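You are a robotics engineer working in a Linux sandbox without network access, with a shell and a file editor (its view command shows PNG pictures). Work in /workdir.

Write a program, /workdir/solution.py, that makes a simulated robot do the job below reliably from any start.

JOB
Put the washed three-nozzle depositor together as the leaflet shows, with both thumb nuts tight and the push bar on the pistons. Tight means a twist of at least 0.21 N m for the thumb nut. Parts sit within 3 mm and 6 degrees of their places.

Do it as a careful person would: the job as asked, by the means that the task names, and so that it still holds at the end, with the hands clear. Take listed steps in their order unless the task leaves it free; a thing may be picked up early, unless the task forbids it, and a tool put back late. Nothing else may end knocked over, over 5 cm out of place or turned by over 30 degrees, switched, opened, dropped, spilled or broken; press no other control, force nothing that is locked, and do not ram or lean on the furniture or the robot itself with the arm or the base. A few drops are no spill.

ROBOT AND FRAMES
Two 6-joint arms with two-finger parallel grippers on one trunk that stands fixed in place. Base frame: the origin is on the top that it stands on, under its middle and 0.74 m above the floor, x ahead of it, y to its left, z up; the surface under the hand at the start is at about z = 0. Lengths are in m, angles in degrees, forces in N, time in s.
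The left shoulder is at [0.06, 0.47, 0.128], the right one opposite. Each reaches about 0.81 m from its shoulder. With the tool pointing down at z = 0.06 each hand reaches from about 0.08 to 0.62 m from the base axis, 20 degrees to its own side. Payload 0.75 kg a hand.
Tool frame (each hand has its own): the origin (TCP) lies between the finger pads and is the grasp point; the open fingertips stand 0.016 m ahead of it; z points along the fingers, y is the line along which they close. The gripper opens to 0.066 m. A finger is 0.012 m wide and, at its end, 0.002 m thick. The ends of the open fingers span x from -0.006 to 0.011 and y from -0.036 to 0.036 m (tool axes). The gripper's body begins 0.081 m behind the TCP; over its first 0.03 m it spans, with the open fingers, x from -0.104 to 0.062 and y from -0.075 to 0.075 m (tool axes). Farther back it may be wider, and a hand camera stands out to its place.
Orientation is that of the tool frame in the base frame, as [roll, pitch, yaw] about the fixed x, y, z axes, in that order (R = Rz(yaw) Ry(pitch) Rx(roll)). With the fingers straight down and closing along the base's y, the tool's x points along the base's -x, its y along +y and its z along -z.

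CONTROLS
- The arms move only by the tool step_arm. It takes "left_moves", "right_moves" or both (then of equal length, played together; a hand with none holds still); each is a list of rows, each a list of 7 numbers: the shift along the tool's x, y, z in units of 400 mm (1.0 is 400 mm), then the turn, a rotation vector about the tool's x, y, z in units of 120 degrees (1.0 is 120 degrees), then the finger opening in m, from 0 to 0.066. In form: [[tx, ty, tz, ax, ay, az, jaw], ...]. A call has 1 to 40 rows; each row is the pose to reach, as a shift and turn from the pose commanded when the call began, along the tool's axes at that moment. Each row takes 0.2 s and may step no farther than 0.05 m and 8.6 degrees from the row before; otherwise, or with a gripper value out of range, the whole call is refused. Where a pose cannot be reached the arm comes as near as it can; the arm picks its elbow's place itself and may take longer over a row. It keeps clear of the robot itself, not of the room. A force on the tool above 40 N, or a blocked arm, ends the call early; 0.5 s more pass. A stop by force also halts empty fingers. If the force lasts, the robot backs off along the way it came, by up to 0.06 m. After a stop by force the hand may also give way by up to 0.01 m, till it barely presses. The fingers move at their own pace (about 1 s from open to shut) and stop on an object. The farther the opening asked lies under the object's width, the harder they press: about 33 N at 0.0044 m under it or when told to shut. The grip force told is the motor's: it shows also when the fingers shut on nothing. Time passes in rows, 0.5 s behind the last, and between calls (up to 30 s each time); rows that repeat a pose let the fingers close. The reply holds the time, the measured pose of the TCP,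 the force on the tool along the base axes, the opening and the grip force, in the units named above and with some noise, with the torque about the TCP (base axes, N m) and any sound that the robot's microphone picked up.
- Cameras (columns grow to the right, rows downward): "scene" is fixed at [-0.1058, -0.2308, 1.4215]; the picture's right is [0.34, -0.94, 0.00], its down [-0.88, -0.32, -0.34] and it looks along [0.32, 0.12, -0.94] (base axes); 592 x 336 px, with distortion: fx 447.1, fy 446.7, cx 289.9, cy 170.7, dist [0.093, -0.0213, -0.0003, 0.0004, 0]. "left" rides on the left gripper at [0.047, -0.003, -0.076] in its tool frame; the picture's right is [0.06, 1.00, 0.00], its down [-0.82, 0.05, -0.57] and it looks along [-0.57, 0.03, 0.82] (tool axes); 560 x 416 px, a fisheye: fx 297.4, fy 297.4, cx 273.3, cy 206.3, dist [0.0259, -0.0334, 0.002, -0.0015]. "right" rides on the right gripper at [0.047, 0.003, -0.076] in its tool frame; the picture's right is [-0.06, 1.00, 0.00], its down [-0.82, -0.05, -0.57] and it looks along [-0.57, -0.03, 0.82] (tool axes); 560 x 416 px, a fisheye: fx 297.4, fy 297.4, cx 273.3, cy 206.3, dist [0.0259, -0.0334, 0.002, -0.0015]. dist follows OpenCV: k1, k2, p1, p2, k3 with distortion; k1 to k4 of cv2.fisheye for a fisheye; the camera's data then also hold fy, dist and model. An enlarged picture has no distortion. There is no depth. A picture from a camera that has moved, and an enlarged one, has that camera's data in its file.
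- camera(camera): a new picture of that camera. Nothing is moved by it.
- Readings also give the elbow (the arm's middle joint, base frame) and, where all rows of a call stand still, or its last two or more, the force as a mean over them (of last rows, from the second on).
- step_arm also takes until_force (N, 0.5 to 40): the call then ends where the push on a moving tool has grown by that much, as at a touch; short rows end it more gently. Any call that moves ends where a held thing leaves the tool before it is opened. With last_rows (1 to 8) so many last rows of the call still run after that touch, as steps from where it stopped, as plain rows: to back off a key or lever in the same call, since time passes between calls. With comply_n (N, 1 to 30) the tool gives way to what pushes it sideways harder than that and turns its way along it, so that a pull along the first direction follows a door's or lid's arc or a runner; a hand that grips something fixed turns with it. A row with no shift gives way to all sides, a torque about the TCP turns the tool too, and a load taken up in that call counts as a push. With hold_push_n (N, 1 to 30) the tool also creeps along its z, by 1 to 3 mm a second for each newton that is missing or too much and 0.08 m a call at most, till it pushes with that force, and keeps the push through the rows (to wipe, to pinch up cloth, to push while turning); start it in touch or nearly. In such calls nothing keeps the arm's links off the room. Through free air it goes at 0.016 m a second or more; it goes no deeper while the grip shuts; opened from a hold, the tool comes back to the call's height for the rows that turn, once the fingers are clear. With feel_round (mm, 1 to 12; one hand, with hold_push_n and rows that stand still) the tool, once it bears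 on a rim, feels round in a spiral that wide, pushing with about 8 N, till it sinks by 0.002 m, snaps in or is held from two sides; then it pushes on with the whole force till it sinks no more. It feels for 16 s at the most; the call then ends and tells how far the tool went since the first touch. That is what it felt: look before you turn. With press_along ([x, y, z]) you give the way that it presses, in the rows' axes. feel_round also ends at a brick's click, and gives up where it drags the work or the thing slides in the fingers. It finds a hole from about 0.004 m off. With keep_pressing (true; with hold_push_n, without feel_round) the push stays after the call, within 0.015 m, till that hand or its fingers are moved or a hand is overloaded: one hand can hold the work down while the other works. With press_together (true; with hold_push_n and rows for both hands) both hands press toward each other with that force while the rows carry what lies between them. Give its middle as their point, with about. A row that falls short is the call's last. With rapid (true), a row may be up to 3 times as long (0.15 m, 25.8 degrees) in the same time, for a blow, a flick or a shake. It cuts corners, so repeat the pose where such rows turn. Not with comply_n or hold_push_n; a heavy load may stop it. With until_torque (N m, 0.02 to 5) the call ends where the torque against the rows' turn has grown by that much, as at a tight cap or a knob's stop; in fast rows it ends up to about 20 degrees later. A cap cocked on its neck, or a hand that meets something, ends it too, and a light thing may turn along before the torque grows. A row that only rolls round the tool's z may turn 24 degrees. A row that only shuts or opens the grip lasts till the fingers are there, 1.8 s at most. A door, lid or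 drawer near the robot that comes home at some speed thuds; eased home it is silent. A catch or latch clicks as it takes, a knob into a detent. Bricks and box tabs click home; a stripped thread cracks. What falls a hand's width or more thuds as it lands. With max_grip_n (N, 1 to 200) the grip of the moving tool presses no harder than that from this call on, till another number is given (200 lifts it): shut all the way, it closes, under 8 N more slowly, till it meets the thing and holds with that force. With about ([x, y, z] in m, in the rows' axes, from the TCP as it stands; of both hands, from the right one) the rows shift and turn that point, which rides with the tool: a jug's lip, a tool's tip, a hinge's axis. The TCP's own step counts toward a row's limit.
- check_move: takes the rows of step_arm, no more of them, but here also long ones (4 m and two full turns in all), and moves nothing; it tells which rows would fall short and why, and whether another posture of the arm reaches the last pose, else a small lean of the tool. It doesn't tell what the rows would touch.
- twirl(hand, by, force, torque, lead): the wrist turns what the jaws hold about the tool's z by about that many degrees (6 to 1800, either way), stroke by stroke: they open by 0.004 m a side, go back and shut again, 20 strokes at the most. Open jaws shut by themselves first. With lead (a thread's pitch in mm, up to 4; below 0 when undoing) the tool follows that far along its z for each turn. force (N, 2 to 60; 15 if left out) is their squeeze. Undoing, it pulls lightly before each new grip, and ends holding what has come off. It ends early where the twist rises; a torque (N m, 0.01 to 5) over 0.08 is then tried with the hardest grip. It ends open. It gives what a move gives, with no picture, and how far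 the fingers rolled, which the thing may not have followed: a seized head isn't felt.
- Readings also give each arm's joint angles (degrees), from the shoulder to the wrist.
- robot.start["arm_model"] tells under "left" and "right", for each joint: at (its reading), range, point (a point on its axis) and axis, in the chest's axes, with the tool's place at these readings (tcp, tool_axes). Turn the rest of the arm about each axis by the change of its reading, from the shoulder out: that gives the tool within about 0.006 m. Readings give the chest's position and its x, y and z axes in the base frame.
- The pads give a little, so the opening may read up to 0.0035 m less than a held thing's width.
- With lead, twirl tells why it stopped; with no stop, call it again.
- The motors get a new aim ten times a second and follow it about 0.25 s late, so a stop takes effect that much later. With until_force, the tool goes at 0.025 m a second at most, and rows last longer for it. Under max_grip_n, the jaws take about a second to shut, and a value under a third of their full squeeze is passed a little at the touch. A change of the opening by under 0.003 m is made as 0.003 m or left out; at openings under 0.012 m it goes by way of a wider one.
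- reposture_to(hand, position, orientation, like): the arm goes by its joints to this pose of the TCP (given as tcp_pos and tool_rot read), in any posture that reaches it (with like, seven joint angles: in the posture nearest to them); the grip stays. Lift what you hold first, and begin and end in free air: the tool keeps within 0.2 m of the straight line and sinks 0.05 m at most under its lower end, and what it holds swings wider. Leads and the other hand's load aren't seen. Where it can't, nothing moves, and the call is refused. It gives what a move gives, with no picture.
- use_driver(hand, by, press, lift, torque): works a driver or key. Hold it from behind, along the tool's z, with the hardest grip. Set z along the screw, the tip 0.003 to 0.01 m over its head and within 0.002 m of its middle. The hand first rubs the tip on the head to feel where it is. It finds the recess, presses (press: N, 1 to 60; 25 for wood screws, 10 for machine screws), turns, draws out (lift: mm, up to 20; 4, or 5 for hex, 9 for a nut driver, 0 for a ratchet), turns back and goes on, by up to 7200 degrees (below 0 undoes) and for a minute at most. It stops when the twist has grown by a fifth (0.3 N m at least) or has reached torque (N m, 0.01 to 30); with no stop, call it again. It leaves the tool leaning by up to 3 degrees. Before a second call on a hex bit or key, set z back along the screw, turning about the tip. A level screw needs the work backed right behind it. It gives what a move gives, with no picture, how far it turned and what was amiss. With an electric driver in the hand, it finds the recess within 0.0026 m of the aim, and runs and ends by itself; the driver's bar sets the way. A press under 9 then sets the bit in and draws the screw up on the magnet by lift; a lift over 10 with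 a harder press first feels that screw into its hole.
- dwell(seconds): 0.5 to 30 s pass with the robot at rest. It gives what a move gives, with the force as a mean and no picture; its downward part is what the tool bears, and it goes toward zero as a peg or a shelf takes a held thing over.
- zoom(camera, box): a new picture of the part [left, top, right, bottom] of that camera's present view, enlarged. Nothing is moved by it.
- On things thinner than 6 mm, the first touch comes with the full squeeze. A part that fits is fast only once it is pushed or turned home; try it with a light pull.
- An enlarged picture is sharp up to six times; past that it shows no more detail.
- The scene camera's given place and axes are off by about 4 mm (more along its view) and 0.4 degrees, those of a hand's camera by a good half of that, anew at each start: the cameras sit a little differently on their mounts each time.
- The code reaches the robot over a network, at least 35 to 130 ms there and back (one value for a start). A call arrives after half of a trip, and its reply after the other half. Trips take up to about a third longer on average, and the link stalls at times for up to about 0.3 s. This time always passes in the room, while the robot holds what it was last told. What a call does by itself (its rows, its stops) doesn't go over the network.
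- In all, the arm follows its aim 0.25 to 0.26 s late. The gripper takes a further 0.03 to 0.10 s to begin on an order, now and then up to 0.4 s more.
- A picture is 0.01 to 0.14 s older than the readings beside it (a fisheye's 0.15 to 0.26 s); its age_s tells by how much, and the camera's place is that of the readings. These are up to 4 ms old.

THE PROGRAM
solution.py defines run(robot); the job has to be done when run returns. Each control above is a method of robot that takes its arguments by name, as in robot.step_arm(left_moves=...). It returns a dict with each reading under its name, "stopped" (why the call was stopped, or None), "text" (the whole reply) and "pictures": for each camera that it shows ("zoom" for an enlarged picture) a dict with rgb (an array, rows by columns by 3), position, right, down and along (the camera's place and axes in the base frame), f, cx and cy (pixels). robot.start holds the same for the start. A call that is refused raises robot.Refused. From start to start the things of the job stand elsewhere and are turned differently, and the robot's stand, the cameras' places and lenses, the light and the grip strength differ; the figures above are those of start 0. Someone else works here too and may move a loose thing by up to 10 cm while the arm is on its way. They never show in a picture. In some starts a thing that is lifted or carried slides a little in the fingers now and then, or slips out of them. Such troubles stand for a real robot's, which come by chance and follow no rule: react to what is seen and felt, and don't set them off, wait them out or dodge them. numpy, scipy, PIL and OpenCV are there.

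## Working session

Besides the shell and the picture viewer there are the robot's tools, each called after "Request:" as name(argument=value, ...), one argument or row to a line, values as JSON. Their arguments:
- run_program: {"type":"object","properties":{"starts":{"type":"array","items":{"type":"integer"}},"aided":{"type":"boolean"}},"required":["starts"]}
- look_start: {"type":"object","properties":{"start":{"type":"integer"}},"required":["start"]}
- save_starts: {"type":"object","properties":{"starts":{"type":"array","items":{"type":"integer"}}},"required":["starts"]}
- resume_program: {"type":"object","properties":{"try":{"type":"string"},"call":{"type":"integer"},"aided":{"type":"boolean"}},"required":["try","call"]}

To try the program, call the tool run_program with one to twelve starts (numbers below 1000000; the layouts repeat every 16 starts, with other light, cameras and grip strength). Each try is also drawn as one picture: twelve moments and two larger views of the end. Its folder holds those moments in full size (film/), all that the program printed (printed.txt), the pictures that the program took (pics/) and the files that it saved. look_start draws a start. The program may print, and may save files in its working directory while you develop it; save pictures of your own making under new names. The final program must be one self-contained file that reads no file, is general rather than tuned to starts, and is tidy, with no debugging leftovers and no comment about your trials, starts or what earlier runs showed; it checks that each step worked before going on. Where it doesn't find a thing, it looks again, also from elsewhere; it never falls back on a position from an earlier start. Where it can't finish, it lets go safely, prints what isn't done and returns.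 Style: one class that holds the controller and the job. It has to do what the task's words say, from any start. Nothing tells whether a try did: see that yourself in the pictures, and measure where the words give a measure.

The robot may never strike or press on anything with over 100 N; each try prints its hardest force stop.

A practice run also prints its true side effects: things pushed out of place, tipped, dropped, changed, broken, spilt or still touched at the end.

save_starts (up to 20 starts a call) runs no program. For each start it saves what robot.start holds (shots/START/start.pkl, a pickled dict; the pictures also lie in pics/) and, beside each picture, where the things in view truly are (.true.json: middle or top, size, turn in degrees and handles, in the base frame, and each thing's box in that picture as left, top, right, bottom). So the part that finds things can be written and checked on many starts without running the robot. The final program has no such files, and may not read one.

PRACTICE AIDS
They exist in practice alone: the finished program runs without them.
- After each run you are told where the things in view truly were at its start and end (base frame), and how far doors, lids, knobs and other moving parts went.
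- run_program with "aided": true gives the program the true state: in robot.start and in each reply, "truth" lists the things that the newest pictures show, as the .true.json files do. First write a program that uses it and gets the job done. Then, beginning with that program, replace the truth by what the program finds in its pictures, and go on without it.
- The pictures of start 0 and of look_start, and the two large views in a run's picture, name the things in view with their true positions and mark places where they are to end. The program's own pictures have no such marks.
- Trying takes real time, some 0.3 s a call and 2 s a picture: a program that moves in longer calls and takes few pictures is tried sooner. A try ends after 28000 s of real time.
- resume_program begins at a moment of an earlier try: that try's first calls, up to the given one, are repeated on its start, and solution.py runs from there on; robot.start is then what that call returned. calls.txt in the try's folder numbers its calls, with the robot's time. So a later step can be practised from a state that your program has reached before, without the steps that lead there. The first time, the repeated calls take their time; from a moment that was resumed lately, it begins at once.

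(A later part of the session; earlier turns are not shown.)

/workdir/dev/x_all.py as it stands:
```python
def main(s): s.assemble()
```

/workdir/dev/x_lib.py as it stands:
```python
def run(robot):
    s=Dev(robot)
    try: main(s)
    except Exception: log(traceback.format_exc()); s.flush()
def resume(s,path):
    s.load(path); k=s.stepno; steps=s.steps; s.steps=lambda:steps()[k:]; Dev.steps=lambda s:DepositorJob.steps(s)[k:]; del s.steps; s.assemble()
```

View /workdir/pics/s.png

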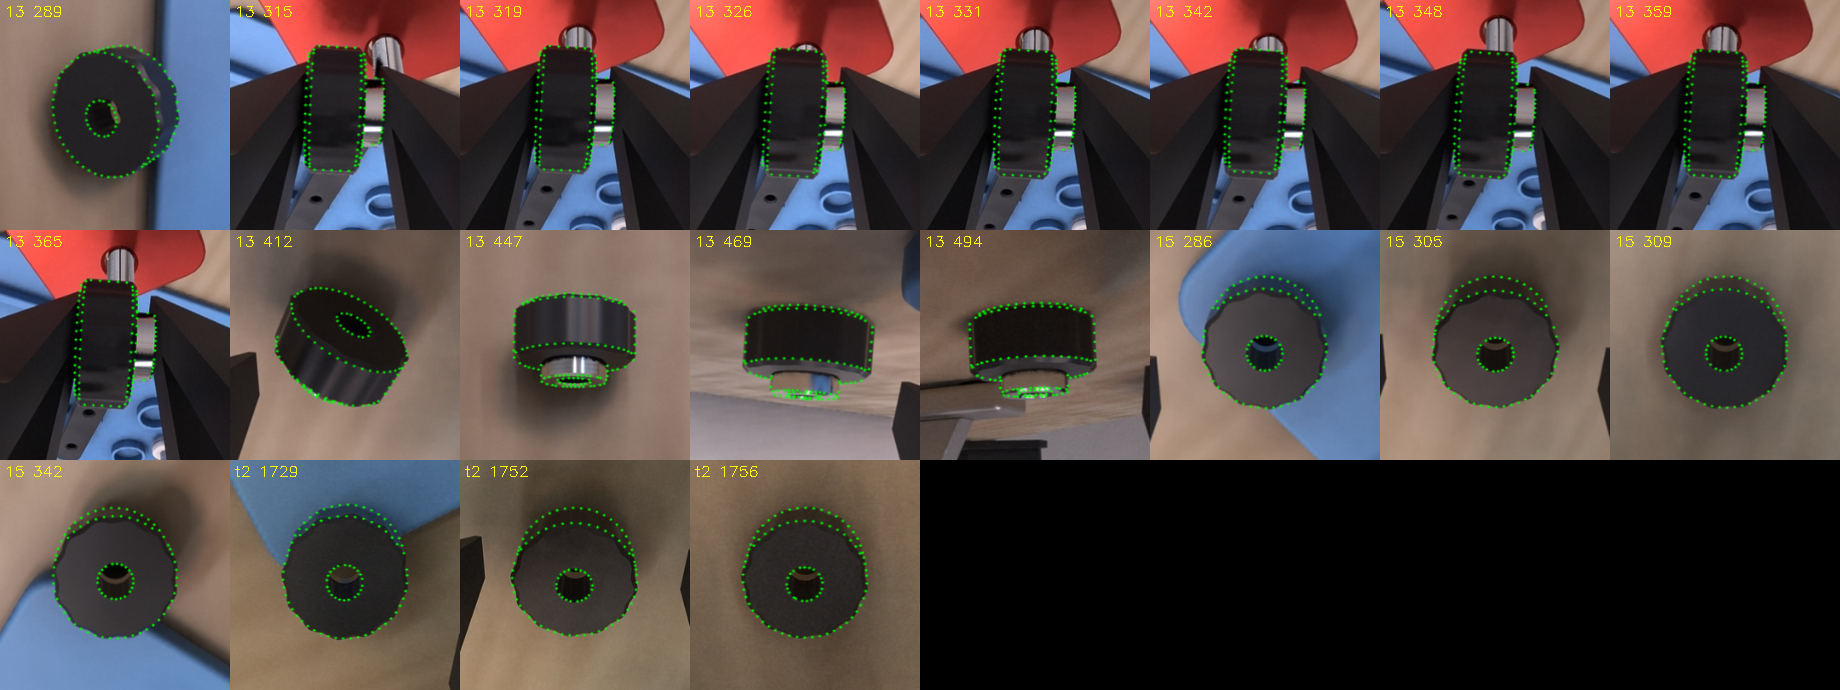

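```bash
cd /workdir; cat build.sh; wc -l dev/[a-k]_*.py dev/z_dev.py dev/x_lib.py dev/x_all.py; cat dev/g_core.py
```

```text
#!/bin/bash
# build.sh [experiment]: with an argument adds the dev wrapper and dev/x_<name>.py
cd /workdir/dev
cat a_geom.py b_parts.py c_vision.py d_arm.py e_find.py f_grips.py g_core.py h_moves.py i_find.py j_job.py > ../solution.py 2>/dev/null
if [ -n "$1" ]; then cat z_dev.py x_lib.py x_$1.py >> ../solution.py; else cat k_run.py >> ../solution.py; fi
python3 -m py_compile ../solution.py
   200 dev/a_geom.py
   140 dev/b_parts.py
   214 dev/c_vision.py
   116 dev/d_arm.py
   203 dev/e_find.py
    70 dev/f_grips.py
   335 dev/g_core.py
   244 dev/h_moves.py
    66 dev/i_find.py
   271 dev/j_job.py
     4 dev/k_run.py
   125 dev/z_dev.py
     6 dev/x_lib.py
     1 dev/x_all.py
  1995 total


# ---------------------------------------------------------------- the controller and the job

MODEL_ERROR = spread_of(0.2, 0.1)
DRIFT = spread_of(1.2, 0.25)
LANDMARKS = LEFT_DRAINER.name, RIGHT_DRAINER.name, FRAME.name
SEEN, WELL_SEEN = 0.36, 0.52
EMPTY = 3 * MM
RELAY = 1.5
OVERLOOK = 0.3
SPOTS = [(0.34, 0.13), (0.48, 0.15), (0.48, 0.38), (0.34, 0.32), (0.2, 0.38), (0.18, 0.13),
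         (0.34, -0.13), (0.48, -0.15), (0.48, -0.38), (0.34, -0.32), (0.2, -0.38), (0.18, -0.13)]

# What goes on the frame, in order: the part, its places along the deck, its height there, and how far above that it enters.
LEAFLET_STEPS = [(NOZZLE, SEATS, 32, 30), (BARREL, SEATS, DECK, 14), (PLATE, (0,), 142, 29), (NUT, STUDS, 150, 21),
                 (PISTON, SEATS, 76, 74), (BAR, (0,), 190, 19)]


class DepositorJob:
    """One Kalman filter holds the errors of the arms and cameras and the poses of all things.

    A thing's pose is kept in its parent's axes: the world's, a tool's or the frame's.
    """

    def __init__(self, robot):
        self.robot = robot
        self.rng = np.random.default_rng(0)
        self.covariance = np.zeros((0, 0))
        self.nodes, self.things = [], []
        self.left, self.right = self.arms = [self.new_arm(name, robot.start) for name in ("left", "right")]
        self.at_rest = True
        self.frame, self.trouble, self.tried, self.mishaps = None, None, None, []
        self.seats = [Record(form=form, pose=pose(np.array([x, 0, z]) * MM), entry=entry * MM, on_frame=True, thing=None, tries=0)
                      for form, places, z, entry in LEAFLET_STEPS for x in places]

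    # ------------------------------------------------------------ what is where

    def new_slot(self, covariance):
        start = len(self.covariance)
        self.covariance = np.pad(self.covariance, (0, len(covariance)))
        self.covariance[start:, start:] = covariance
        return slice(start, len(self.covariance))

    def new_node(self, form, T, covariance, parent=None):
        self.nodes.append(Record(slot=self.new_slot(covariance), form=form, pose=T, parent=parent))
        return self.nodes[-1]

    def new_arm(self, name, start):
        """Its errors are the joints' offsets, their sag under load, and a drift of the tool that is left over."""
        offsets, sag = np.array([1.3, 1.5, 1.5, 3, 2.5, 2.5]) * DEG, np.array([0, 0.1, 0.15, 0.5, 0.5, 0]) * DEG
        picture = start["pictures"][name]
        arm = Record(name=name, slot=self.new_slot(np.diag(np.r_[offsets ** 2, sag ** 2, np.diag(DRIFT)])), errors=np.zeros(18),
                     shoulder=np.add(start["chest position"], start["arm_model"][name]["point"][1]),
                     lag=np.zeros(6), jaw=WIDE_OPEN * MM, held=None, parked=False, lens=picture)
        self.read(arm, start)
        arm.q_seen = arm.aim = arm.q
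        arm.mount = inverse(linkage(arm.shoulder, arm.q).tool) @ camera_pose(picture)
        arm.camera = self.new_node(None, arm.mount, spread_of(2.5, 0.3), arm)
        arm.hand = self.new_node(hand_shape(WIDE_OPEN), np.eye(4), np.zeros((6, 6)), arm)
        return arm

    def new_thing(self, form, T, covariance):
        self.things.append(self.new_node(form, T, covariance))
        return self.things[-1]

    def assume(self, thing, T, covariance, parent=None):
        """Forget what was known of a thing and take it to be at T in its parent's axes."""
        thing.pose, thing.parent = T, parent
        self.covariance[thing.slot], self.covariance[:, thing.slot] = 0, 0
        self.covariance[thing.slot, thing.slot] = covariance

    def loosen(self, thing, slack):
        self.covariance[thing.slot, thing.slot] += slack

    def forget(self, thing):
        self.things.remove(thing)
        self.nodes.remove(thing)

    def true_joints(self, arm, q):
        return q + arm.errors[:6] + arm.errors[6:12] * gravity_torques(arm.shoulder, linkage(arm.shoulder, q))

    def joints(self, arm, T):
        """What the joints read when the tool is truly at T."""
        q = joints_for(arm.shoulder, poses(T[..., :3, 3] - arm.errors[12:15], turn(-arm.errors[15:]) @ T[..., :3, :3]))
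        beyond = q[..., 2:3] < KINK + 1e-6
        return np.where(beyond, q, 2 * q - self.true_joints(arm, q))

    def located(self, node):
        """The world pose of a tool or a thing, and how it steps with the filter's state."""
        rates = np.zeros((6, len(self.covariance)))
        if hasattr(node, "shoulder"):
            links = linkage(node.shoulder, self.true_joints(node, node.q))
            pivots = np.array([node.shoulder, node.shoulder, links.elbow] + [links.wrist] * 3)
            jacobian = np.vstack([np.cross(links.axes, links.tool[:3, 3] - pivots).T, links.axes.T])
            rates[:, node.slot] = np.hstack([jacobian, jacobian * gravity_torques(node.shoulder, links), np.eye(6)])
            return nudged(links.tool, node.errors[12:]), rates
        outer, rates = (np.eye(4), rates) if node.parent is None else self.located(node.parent)
        T = outer @ node.pose
        rates = carried(outer[:3, 3], T[:3, 3]) @ rates
        rates[:, node.slot] += np.kron(np.eye(2), outer[:3, :3])
        return T, rates

    def where(self, node):
        return self.located(node)[0]

    def seen_from(self, arm, thing):
        """The camera's pose, the thing's pose, and how the second steps against the first with the state."""
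        (camera, camera_rates), (T, rates) = self.located(arm.camera), self.located(thing)
        return camera, T, rates - carried(camera[:3, 3], T[:3, 3]) @ camera_rates

    def absorb(self, arm, thing, found):
        """Update the filter with a fit of the thing in a picture from this arm."""
        in_camera = inverse(self.where(arm.camera)) @ found.seen_at
        damping = np.linalg.inv(np.eye(6) + found.information @ MODEL_ERROR)
        information, pull = damping @ found.information, damping @ found.pull
        total = np.zeros(len(self.covariance))
        for _ in range(3):
            camera, T, rates = self.seen_from(arm, thing)
            reach = self.covariance @ rates.T
            gain = reach @ np.linalg.inv(np.eye(6) + information @ rates @ reach)
            change = gain @ (pull + information @ (step_between(T, camera @ in_camera) + rates @ total)) - total
            total += change
            for each in self.arms:
                each.errors += change[each.slot]
            for node in self.nodes:
                node.pose = nudged(node.pose, change[node.slot])
        self.covariance -= gain @ information @ reach.T
        self.covariance = (self.covariance + self.covariance.T) / 2

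    # ------------------------------------------------------------ looking

    def view(self, arm, points, margin=0.08):
        """An enlarged picture that holds the points, taken once the arm is still."""
        if not self.at_rest:
            self.take(self.robot.dwell(seconds=0.5))
            self.at_rest = True
        local = apply(inverse(self.where(arm.camera)), points)
        slopes = local[:, :2] / np.maximum(local[:, 2:], 0.02)
        low, high = np.maximum(slopes.min(axis=0), (-1.3, -1.6)), np.minimum(slopes.max(axis=0), (1.3, 0.8))
        box = zoom_box(arm.lens, (low + high) / 2, np.clip((high - low).max() / 2 + margin, max(0.22, 0.06 / local[:, 2].mean()), 1.1))
        picture = self.robot.zoom(camera=arm.name, box=box)["pictures"]["zoom"]
        view = view_of(picture)
        view.arm, view.q, view.opening = arm, joints_for(arm.shoulder, camera_pose(picture) @ inverse(arm.mount)), arm.opening
        self.recall(view)
        return view

    def recall(self, view):
        """Take the arm to be as it was for the view. The farther it has come, the less is known of its drift."""
        arm = view.arm
        kept = np.exp(-(np.linalg.norm((view.q - arm.q_seen) * (1, 1, 1, 0.5, 0.5, 0.3)) / 0.6) ** 2 - 0.002)
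        drift = slice(arm.slot.stop - 6, arm.slot.stop)
        self.covariance[drift] *= kept
        self.covariance[:, drift] *= kept
        self.covariance[drift, drift] += (1 - kept ** 2) * DRIFT
        arm.errors[12:] *= kept
        arm.q = arm.q_seen = view.q
        arm.hand.form = hand_shape(round(view.opening / MM))

    def bodies(self, arm, but=None):
        return [(self.where(node), node.form.solids) for node in self.things + [arm.hand] if node is not but]

    def measure(self, view, arm, thing, slacks=(0,)):
        """Fit a thing in the view, letting it have shifted by each slack in turn till it fits well.

        Gives how well it fits, or None if too little of it is in sight.
        """
        camera, T, rates = self.seen_from(arm, thing)
        best, sights = None, [Record(view=view, camera=camera, bodies=self.bodies(arm, thing))]
        for slack in slacks:
            loosened = self.covariance.copy()
            loosened[thing.slot, thing.slot] += slack
            found = fit(sights, T, rates @ loosened @ rates.T + MODEL_ERROR, thing.form, self.rng)
            if found and (best is None or found.support > best[0].support + 0.06):
                best = found, loosened
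            if best and best[0].support > WELL_SEEN:
                break
        if best and best[0].support > SEEN:
            self.covariance = best[1]
            self.absorb(arm, thing, best[0])
        return best and best[0].support

    def slacks(self, thing):
        """How a thing may have shifted unseen: a little, or a good deal."""
        if thing.parent in self.arms:
            to_origin = carried(thing.grip.pinch, thing.pose[:3, 3])
            slack = to_origin @ spread_of((1, 0.2, 1), (0.4, 1.5, 0.4)) @ to_origin.T
            return 0.25 * slack, 4 * slack, 25 * slack, 100 * slack
        if thing.parent:
            slack = spread_of((0.1, 0.1, 0.3), 0.7 if thing.form is PISTON else 0.1)
        elif thing.form.name in LANDMARKS:
            slack = spread_of((1, 1, 0), (0, 0, 0.5))
        elif angle(thing.pose[:3, 2], Z) < 3 * DEG:
            slack = spread_of((1, 1, 0.3), (0.1, 0.1, 0.5))
        else:
            slack = spread_of((1, 1, 0.5), 1.2)
        return 0.25 * slack, 4 * slack, 36 * slack

    def look(self, arm, things, points=None):
        """Take a picture of the things and fit them in turn; tells for each whether it was seen."""
        if points is None:
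            points = np.vstack([apply(self.where(thing), thing.form.corners) for thing in things])
        view = self.view(arm, points)
        for landmark in self.things:
            if landmark.form.name in LANDMARKS and landmark not in things and landmark.parent is None:
                self.measure(view, arm, landmark, (0.04 * self.slacks(landmark)[0],))
        return [(self.measure(view, arm, thing, self.slacks(thing)) or 0) > SEEN for thing in things]

    # ------------------------------------------------------------ moving

    def read(self, arm, reply):
        R = Rotation.from_euler("xyz", reply[arm.name + "_tool_rot"], degrees=True).as_matrix()
        arm.q = joints_for(arm.shoulder, pose(reply[arm.name + "_tcp_pos"], R))
        arm.opening, arm.force = reply[arm.name + "_width"], np.array(reply[arm.name + "_force"])
        arm.twist = abs(R[:, 2] @ reply[arm.name + "_ft_torque"])

    def take(self, reply):
        for arm in self.arms:
            self.read(arm, reply)
        self.at_rest = False
        return reply["stopped"] or ("out of reach" if "out of reach" in reply["text"] else None)

    def send(self, arm, moves, **options):
        """Command poses given in the axes of the last command; gives why the arm stopped, if it did."""
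        rows = [[*map(float, T[:3, 3] / 0.4), *map(float, turn_vector(T[:3, :3]) / (120 * DEG)), arm.jaw] for T in moves]
        stopped = self.take(self.robot.step_arm(**{arm.name + "_moves": rows}, **options))
        arm.aim = joints_for(arm.shoulder, linkage(arm.shoulder, arm.aim).tool @ moves[-1])
        if stopped:
            arm.aim, arm.lag = arm.q, np.zeros(6)
        if arm.held and arm.grasp - arm.opening > 4 * MM:
            arm.grasp = arm.opening
            raise Setback(f"the {arm.held.form.name} slipped in the hand")
        return stopped

    def play(self, arm, path, afresh=True, **options):
        """Send the joints through the path, each led by its friction.

        Unless it starts afresh, what the command now lies beyond the arm is kept, as a push or a correction.
        """
        aims, lead, before = [arm.aim if afresh else arm.q + arm.lag], arm.lag, arm.q
        for q in path:
            moves = np.abs(q - before) > NO_MOVE
            lead = np.where(moves, np.sign(q - before) * friction_lag(arm.shoulder, q), lead)
            before = np.where(moves, q, before)
            aims += rows_between(arm.shoulder, aims[-1], before + lead)
        for first in range(0, len(aims) - 1, 40):
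            tools = linkage(arm.shoulder, np.array(aims[first:first + 41])).tool
            stopped = self.send(arm, inverse(tools[0]) @ tools[1:], **options)
            if stopped:
                return stopped
        arm.lag = lead
        return None

    def line(self, arm, goal, step=0.008, **options):
        """Move the tool straight to its true goal."""
        start = self.where(arm)
        way = step_between(start, goal)
        count = int(max(np.linalg.norm(way[:3]) / step, np.linalg.norm(way[3:]) / (3 * DEG))) + 1
        path = self.joints(arm, np.array([nudged(start, way * k / count) for k in range(count + 1)]))
        return self.play(arm, (path[1:] + arm.q - path[0]).clip(LOWEST - 4 * DEG, HIGHEST + 4 * DEG), **options)

    def settle(self, arm, goal, point, tolerance, tries=4):
        """Bring a point of the tool to where the goal has it, within a tolerance along each world axis."""
        for _ in range(tries):
            if (np.abs(apply(goal, point) - apply(self.where(arm), point)) < tolerance).all():
                return True
            self.line(arm, goal, afresh=False)
        return False

    def grip(self, arm, opening, force=200):
        arm.jaw = float(opening)
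        self.send(arm, [np.eye(4)], max_grip_n=force)

    def clearance(self, arm, q, balls, extra=0.0, ignore=()):
        """For postures q: the gap to the table and to each thing, in units of the gap that should be kept."""
        centres, sizes = body_balls(arm.shoulder, self.true_joints(arm, q), balls)
        radius, wanted = sizes[:, 0], sizes[:, 1] + extra
        within = radius + 2.5 * wanted
        distances = [centres[..., 2], gaps(centres, np.eye(4), MAST, within), np.where(radius < 0.03, gaps(centres, np.eye(4), BASES, within), 1)]
        distances += [(WORK_HIGH - centres[..., :2]).min(axis=-1)]
        distances += [gaps(centres, self.where(thing), thing.form, within) for thing in self.things
                      if thing.parent is not arm and thing not in ignore]
        return np.stack([((distance - radius) / wanted).min(axis=-1) for distance in distances], axis=-1)

    def raised(self, arm, q, level):
        """The posture with the tool lifted to that level, drawn in where the arm is too short for it."""
        T = linkage(arm.shoulder, q).tool
        if T[2, 3] >= level:
            return q
        T[2, 3] = level
        wrist = T[:3, 3] - T[:3, 2] * WRIST_TO_TOOL - arm.shoulder
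        room = np.sqrt(max(0.597 ** 2 - wrist[2] ** 2, 0.01))
        T[:2, 3] -= wrist[:2] * max(0, 1 - room / np.linalg.norm(wrist[:2]))
        return joints_for(arm.shoulder, T).clip(LOWEST, HIGHEST)

    def travel(self, arm, goal):
        """Go to a posture over the top of whatever is in the way, with the other arm parked."""
        for other in self.arms:
            if other is not arm:
                self.park(other)
        self.pass_over(arm, goal)
        arm.parked = False

    def park(self, arm):
        if not arm.parked:
            self.pass_over(arm, self.joints(arm, pose((0.25, 0.96 * arm.shoulder[1], 0.3), DOWN)))
            arm.parked = True

    def bulk(self, arm):
        """The balls of a hand and of what it holds."""
        balls = hand_balls(round(max(arm.opening, arm.jaw) / MM))
        if not arm.held:
            return balls
        load = balls_of(arm.held.form)
        return np.vstack([balls, np.column_stack([apply(arm.held.pose, load[:, :3]), load[:, 3:]])])

    def pass_over(self, arm, goal):
        best = None
        for level in (0, 0.1, 0.15, 0.2, 0.25, 0.3, 0.35, 0.4):
            corners = [arm.q, self.raised(arm, arm.q, level), self.raised(arm, goal, level), goal]
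            way = np.vstack([np.linspace(a, b, 2 + int(np.abs(b - a).max() / DEG)) for a, b in zip(corners, corners[1:])])
            points = linkage(arm.shoulder, way).tool[:, :3, 3]
            from_ends = np.linalg.norm(points - points[[0, -1], None], axis=2)
            room = self.clearance(arm, way, self.bulk(arm), np.minimum(0.25 * from_ends.min(axis=0), 0.02)[:, None]).min(axis=1)
            lack = (np.minimum((room[[0, -1], None].clip(max=1) + from_ends / 0.04).min(axis=0) - 0.1, 1) - room).max()
            if best is None or lack + level < best[0]:
                best = lack + level, corners
            if lack <= 0:
                break
        corners = best[1]
        path = [q for a, b in zip(corners, corners[1:]) if np.abs(b - a).max() > 0 for q in eased(a, b, arm.shoulder)]
        stopped = self.play(arm, path) if path else None
        if stopped:
            raise Setback(f"the {arm.name} arm was stopped on its way: {stopped}")
        arm.aim = arm.q + arm.lag
```

```bash
cd /workdir; cat dev/i_find.py; cat dev/j_job.py
```

```text
    # ------------------------------------------------------------ finding things

    def vantage(self, point, used=()):
        """An arm and a posture high over the table that look at a point, from another side than the used ways."""
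        tilt, heading, roll = np.radians(box((2, 15, 30, 42), range(0, 360, 30), range(0, 360, 30))).T
        R = about(Z, heading) @ about(Y, -tilt) @ about(Z, roll - heading) @ DOWN
        tools = poses(point + R[..., 2] * (OVERLOOK - point[2]) / R[:, 2:, 2] - R[..., 0] * 0.047, R)
        cost = 1.5 * tilt ** 2 + 0.3 * np.sin(roll) ** 2 + sum(2 * np.exp(-((R[..., 2] - way) ** 2).sum(axis=1) / 0.12) for way in used)
        best = Record(cost=np.inf)
        for arm in self.arms:
            q = self.joints(arm, tools)
            total = cost + 0.3 * strain(q) + 0.1 * np.abs(q - arm.q).sum(axis=1) + 0.3 * arm.parked + 100 * bool(arm.held)
            few = np.argsort(total)[:60]
            total = total[few] + np.where(self.clearance(arm, q[few], hand_balls(WIDE_OPEN), 0.02).min(axis=1) < 1, np.inf, 0)
            if total.min() < best.cost:
                k = few[total.argmin()]
                best = Record(cost=total.min(), arm=arm, q=q[k], way=R[k, :, 2])
        return best

    def overview(self, vantage):
        """Go to a vantage and take a picture of all that the fingers don't hide."""
        arm = vantage.arm
        if not arm.held:
            arm.jaw = WIDE_OPEN * MM
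        self.travel(arm, vantage.q)
        return self.view(arm, apply(self.where(arm.camera), 0.3 * np.array(box((-0.72, 0.72), (-1.5, -0.06), (1,)))), 0)

    def sight(self, view):
        """What a view shows that isn't known yet, once the landmarks in it have told where its camera was."""
        arm = view.arm
        self.recall(view)
        for thing in [thing for thing in self.things if thing.form.name in LANDMARKS] + [arm.hand]:
            self.measure(view, arm, thing)
        sight = sight_of(view, self.where(arm.camera), [(self.where(arm), arm.hand.form.solids), (np.eye(4), MAST.solids + BASES.solids)])
        for thing in self.things:
            explain(sight, self.where(thing), thing.form)
        return sight

    def missing(self, form):
        return KINDS[form][0] - sum(thing.form is form for thing in self.things)

    def study(self, views):
        """Search the views for whatever is missing, large things first."""
        for forms in (DRAINERS, (LEAFLET, FRAME), PARTS):
            wanted = [form for form in forms for _ in range(self.missing(form))]
            sights = [self.sight(view) for view in views] if wanted else []
            for form in wanted:
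                found = search(form, sights, [(self.where(thing), thing.form) for thing in self.things], self.rng)
                self.report(form, found)
                if found:
                    self.adopt(form, found[0])
                    for sight in sights:
                        explain(sight, found[0].fit.pose, form)

    def adopt(self, form, found):
        T = found.fit.pose
        if form in DRAINERS:
            view = found.sights[0].view
            self.recall(view)
            found.fit.seen_at = self.where(view.arm.camera) @ inverse(found.sights[0].camera) @ found.fit.seen_at
            self.absorb(view.arm, self.new_thing(form, found.pose, spread_of((20, 20, 0.1), (0.03, 0.03, 5))), found.fit)
        elif form in FURNITURE:
            self.new_thing(form, flat_pose(*T[:2, 3], yaw_of(T)), spread_of((2, 2, 0.1), (0.03, 0.03, 1)))
        else:
            self.new_thing(form, T, spread_of(2, 4) if found.free else spread_of((1.5, 1.5, 0.5), (0.2, 0.2, 1.5)))

    # ------------------------------------------------------------ the frame

    def stud_costs(self, T):
        """For frame poses T: how hard it is for each arm to turn a nut on each stud."""
        tops = np.stack([(T @ (x * MM, 0, 0.172, 1))[..., :3] for x in STUDS], axis=-2)
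        q = np.stack([self.joints(arm, poses(tops, DOWN)) for arm in self.arms])
        near_trunk = ((0.19 - np.linalg.norm(tops[..., :2], axis=-1)).clip(0) / 0.04) ** 2
        return 2 * strain(q * (1, 1, 1, 1, 1, 0)) + near_trunk

    def awkwardness(self, T):
        """For frame poses T: a cost of putting on the nuts, which lie on the left, and the plate and bar, on the right."""
        left, right = self.stud_costs(T)
        cost = np.minimum(left, right + 0.4).sum(axis=-1)
        for form, height in ((PLATE, 0.175), (BAR, 0.215)):
            grips = GRIPS[form.name]
            tools = T[:, None, None] @ pose(Z * height) @ spins_of(form)[:, None] @ np.array([grip.tool for grip in grips])
            left, right = [(strain(self.joints(arm, tools)) + [grip.cost for grip in grips]).min(axis=(1, 2)) for arm in self.arms]
            cost += np.minimum(left + 2 * RELAY, right)
        return np.minimum(cost, 100)

    def frame_move(self):
        """A plan to slide the frame to where the hands can work on it with ease; None if it had better stay."""
        T, grips = self.where(self.frame), GRIPS[FRAME.name]
        start = np.array([*T[:2, 3], yaw_of(T)])
        goals = np.array(box(np.arange(0.18, 0.35, 0.015), np.arange(-0.02, 0.09, 0.015), start[2] + np.radians(np.arange(-100, 101, 10))))

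        def flat(rows):
            return poses(rows * (1, 1, 0), about(Z, rows[..., 2]))

        costs = self.awkwardness(flat(goals)) + 0.8 + np.abs(goals - start) @ (2, 2, 0.4)
        own = self.bad_luck(grips, T) + [grip.cost for grip in grips]
        least, best = self.awkwardness(T[None])[0], None
        for k in np.argsort(costs)[:400]:
            if costs[k] >= least:
                break
            path = flat(np.linspace(start, goals[k], 8))
            room = self.room_for(self.frame, path)
            if room.min() < min(room[0], 0.012) or room[-1] < 0.015:
                continue
            tools = path[:, None, None] @ spins_of(FRAME)[:, None] @ np.array([grip.tool for grip in grips])
            for arm in self.arms:
                q = self.joints(arm, tools)
                cost = costs[k] + 30 * max(0.04 - room[-1], 0) + 0.3 * strain(q).max(axis=0) + own
                cost[(np.abs(np.diff(q, axis=0)).max(axis=(0, -1)) > 0.6) | (np.abs(q[..., 5]).max(axis=0) > 140 * DEG)] = np.inf
                fine = cost < least
                if fine.any():
                    cost[fine] += np.where(self.clearance(arm, q[0, fine], hand_balls(WIDE_OPEN)).min(axis=-1) < 0.8, np.inf, 0)
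                spin, g = np.unravel_index(cost.argmin(), cost.shape)
                if cost[spin, g] < least:
                    least, best = cost[spin, g], Record(thing=self.frame, arm=arm, grip=grips[g], stance=T, tool=tools[0, spin, g],
                                                        end=tools[-1, spin, g], seat=Record(pose=path[-1], on_frame=False))
        return best

    def slide_frame(self, plan):
        """Ease the frame's weight and slide it. It twists in the fingers, so it is looked at and the hand goes on."""
        arm, frame, nominal = plan.arm, self.frame, self.frame.pose
        self.line(arm, shifted(self.where(arm), Z * 0.008))
        for _ in range(3):
            if self.line(arm, self.tool_over(plan, 0.008), step=0.004):
                break
            to_origin = carried(plan.grip.pinch, frame.pose[:3, 3])
            upright = self.where(arm)[2, :3]
            twist = spread_of(2, 1.5)
            twist[3:, 3:] += np.outer(upright, upright) * (10 * DEG) ** 2
            self.loosen(frame, to_origin @ twist @ to_origin.T)
            self.look(arm, [frame])
            miss = step_between(self.where(frame), self.where(frame) @ inverse(frame.pose) @ inverse(self.where(arm))
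                                @ self.tool_over(plan, 0) @ frame.pose)
            if np.linalg.norm(miss[:2]) < 0.006 and abs(miss[5]) < 4 * DEG:
                break
        T = self.where(frame)
        T = flat_pose(*T[:2, 3], yaw_of(T))
        self.line(arm, shifted(self.where(arm), -Z * 0.008))
        self.line(arm, T @ inverse(nominal))
        self.let_go(arm)
        self.assume(frame, T, spread_of((3, 3, 0.1), (0.03, 0.03, 3)))
        if not self.look(arm, [frame])[0]:
            raise Setback("the frame isn't where it was put")

    def set_frame(self):
        for _ in range(4):
            plan = self.frame_move()
            if plan is None:
                return
            if self.pick(plan):
                self.slide_frame(plan)

    # ------------------------------------------------------------ the nuts

    def roll(self, arm, by, step=23 * DEG, axis=0.0, lead=0.0, **options):
        """Turn the wrist about a line along the tool's z, at x = axis, advancing by lead for each turn."""
        while abs(by) > 1e-6:
            part = np.clip(by, -min(170 * DEG, 39 * step), min(170 * DEG, 39 * step))
            angles = np.linspace(0, part, 2 + int(abs(part) / step))[1:]
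            stopped = self.send(arm, poses(X * axis + Z * lead * angles[:, None] / (2 * np.pi), about(Z, angles)) @ pose(-X * axis), **options)
            if stopped:
                return stopped
            by -= part
        return None

    def reach_nut(self, seat):
        """Put the open fingers of the better arm round a nut; gives the arm and the wrist's free range."""
        nut, side = seat.thing, int(seat.pose[0, 3] > 0)
        arm = self.arms[np.argmin(self.stud_costs(self.where(self.frame))[:, side])]
        self.trouble = self.where(nut)[:3, 3]
        rolls = np.radians(np.arange(-160, 161, 10))
        q = np.tile(self.joints(arm, pose(self.place(seat)[:3, 3] + Z * NUT_GRIP, DOWN)), (len(rolls), 1))
        q[:, 5] = rolls
        free = np.isfinite(strain(q)) & (self.clearance(arm, q, hand_balls(44), ignore=[nut]).min(axis=1) > 0.5)
        runs = np.flatnonzero(np.diff(np.r_[False, free, False])).reshape(-1, 2) - (0, 1)
        if not len(runs) or np.diff(runs).max() < 6:
            raise Setback("a stud is out of reach")
        first, last = rolls[runs[np.diff(runs).argmax()]]
        q = self.joints(arm, pose(self.where(nut)[:3, 3] + Z * (NUT_GRIP + 0.028), DOWN))
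        arm.jaw = 44 * MM
        self.travel(arm, np.r_[q[:5], first].clip(LOWEST, HIGHEST))
        self.centre_on(arm, seat, 0, 0.02, 2 * MM)
        self.line(arm, shifted(self.where(arm), -Z * 0.018))
        return arm, first, last

    def centre_on(self, arm, seat, axis, above, tolerance):
        """Look at the frame, which creeps while the nuts are turned, and set the hand upright over a nut."""
        self.loosen(self.frame, self.slacks(self.frame)[0])
        self.check_frame(arm, seat)
        R = self.where(arm)[:3, :3]
        goal = pose(self.where(seat.thing)[:3, 3] + Z * (NUT_GRIP + above), swing(R[:, 2], -Z) @ R) @ pose(-X * axis)
        self.line(arm, goal)
        self.settle(arm, goal, np.zeros(3), np.array([1, 1, 1.6]) * tolerance)

    def stroke(self, arm, seat, first, by, force, **options):
        """Take a nut anew at that roll of the wrist and turn it down; gives why the turn ended early, if it did."""
        nut, axis = seat.thing, (PAD_MIDDLE if force > 10 else 1.5) * MM
        self.grip(arm, 40 * MM)
        self.roll(arm, first - arm.aim[5])
        self.centre_on(arm, seat, axis, 0, 0.7 * MM)
        self.grip(arm, 0, force)
        if not 24 * MM < arm.opening < 32 * MM:
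            raise Setback("the fingers missed a thumb nut")
        before = arm.q[5]
        stopped = self.roll(arm, by, axis=axis, lead=PITCH, **options)
        nut.pose[2, 3] = max(nut.pose[2, 3] - 0.985 * PITCH * (arm.q[5] - before) / (2 * np.pi), seat.pose[2, 3])
        return stopped

    def leave_nut(self, arm):
        self.grip(arm, 44 * MM)
        self.line(arm, shifted(self.where(arm), Z * 0.028))

    def run_down(self, seat):
        """Turn a nut, by count, till just short of the plate, which one nut alone would tip up."""
        arm, first, last = self.reach_nut(seat)
        while (gap := seat.thing.pose[2, 3] - seat.pose[2, 3] - 0.4 * MM) > 0.1 * MM:
            if self.stroke(arm, seat, first, min(last - first, gap / PITCH * 2 * np.pi), 10, until_torque=0.15):
                break
        self.leave_nut(arm)

    def tighten(self, seat, twist):
        """Turn a nut on till the wrist, which adds its own friction, reads that twist."""
        arm, first, last = self.reach_nut(seat)
        for _ in range(int(6 * np.pi / (last - first)) + 1):
            if self.stroke(arm, seat, first, last - first - 30 * DEG, 200, step=4 * DEG, until_torque=max(twist - 0.12, 0.1)):
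                for _ in range(10):
                    if min(arm.twist, self.steady_twist(arm)) >= twist:
                        return self.leave_nut(arm)
                    self.roll(arm, 3 * DEG, axis=PAD_MIDDLE * MM)
        self.leave_nut(arm)
        raise Setback("a thumb nut doesn't come tight")

    def steady_twist(self, arm):
        self.take(self.robot.dwell(seconds=0.5))
        return arm.twist

    # ------------------------------------------------------------ the job

    def install(self, form):
        """Fill the seats for one kind of part, those farthest from where the parts lie first."""
        for _ in range(20):
            empty = [seat for seat in self.seats if seat.form is form and not seat.thing]
            if not empty:
                return
            things = [thing for thing in self.things if thing.form is form and thing not in [seat.thing for seat in self.seats]]
            if not things:
                raise Setback(f"a {form.name} is missing")
            side = np.sign(sum(self.where(thing)[1, 3] for thing in things))
            seat = min(empty, key=lambda seat: side * self.place(seat)[1, 3])
            for thing in things:
                if thing.parent:
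                    seat, things = min(empty, key=lambda seat: abs(seat.pose[0, 3] - thing.pose[0, 3])), [thing]
                    break
            thing = min(things, key=lambda thing: self.route(thing, seat, False).cost)
            plan = self.route(thing, seat, not thing.parent)
            if not np.isfinite(plan.cost):
                self.trouble = self.where(thing)[:3, 3]
                raise Setback(f"a {form.name} is out of reach")
            if not self.pick(plan):
                continue
            self.bring(plan)
            if plan.seat is seat:
                self.check_seat(plan.arm, seat, thing)
            elif not self.look(plan.arm, [thing])[0]:
                raise Setback(f"the {form.name} didn't stay where it was put")
        raise Setback(f"a {form.name} won't sit right")

    def recover(self):
        """Free the hands and look round again."""
        for arm in self.arms:
            thing = arm.held
            if thing and thing is not self.frame and arm.opening > EMPTY:
                self.put_aside(arm)
            elif thing:
                self.trouble = self.where(thing)[:3, 3]
                self.let_go(arm)
            elif arm.jaw == 0:
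                self.leave_nut(arm)
        self.survey(self.trouble)

    def put_aside(self, arm):
        """Set the held part down on the table as gently as its grip allows."""
        thing, index = arm.held, self.arms.index(arm)
        k = GRIPS[thing.form.name].index(thing.grip)
        options = [(self.holds(thing.form, rest.pose, 0.04, [thing]), rest) for rest in self.rests(thing)]
        (cost, tools), rest = min(options, key=lambda option: option[0][0][index, k] + 2 * option[1].cost)
        plan = Record(arm=arm, thing=thing, seat=rest, end=tools[index, k])
        if np.isfinite(cost[index, k]):
            self.line(arm, shifted(self.where(arm), Z * 0.04))
            self.travel(arm, self.joints(arm, self.tool_over(plan, 0.04)))
            self.lower(plan)
        self.trouble = self.where(thing)[:3, 3]
        self.let_go(arm)

    def persist(self, step):
        """Do a step, taking stock after each setback; False if it fails time and again."""
        for attempt in range(8):
            try:
                if attempt:
                    self.recover()
                step()
                return True
            except (Setback, self.robot.Refused) as setback:
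                print(f"Setback: {setback}.")
                self.mishaps.append((self.tried, self.trouble))
        return False

    def steps(self):
        first, second = [seat for seat in self.seats if seat.form is NUT]
        return [("finding the parts", self.survey),
                ("standing the frame within reach", self.set_frame),
                ("the nozzles", lambda: self.install(NOZZLE)),
                ("the barrels", lambda: self.install(BARREL)),
                ("the clamp plate", lambda: self.install(PLATE)),
                ("the thumb nuts", lambda: self.install(NUT)),
                ("running down the first nut", lambda: self.run_down(first)),
                ("running down the second nut", lambda: self.run_down(second)),
                ("snugging the second nut", lambda: self.tighten(second, SNUG)),
                ("tightening the first nut", lambda: self.tighten(first, TIGHT)),
                ("tightening the second nut", lambda: self.tighten(second, TIGHT)),
                ("the pistons", lambda: self.install(PISTON)),
                ("the push bar", lambda: self.install(BAR))]

    def assemble(self):
        steps = self.steps()
        while steps and self.persist(steps[0][1]):
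            steps.pop(0)
        self.persist(self.stand_clear)
        print("Not done: " + ", ".join(name for name, _ in steps) + "." if steps else "The depositor is put together.")

    def stand_clear(self):
        if any(arm.jaw == 0 for arm in self.arms):
            raise Setback("a hand is still shut")
        for arm in self.arms:
            self.park(arm)
```

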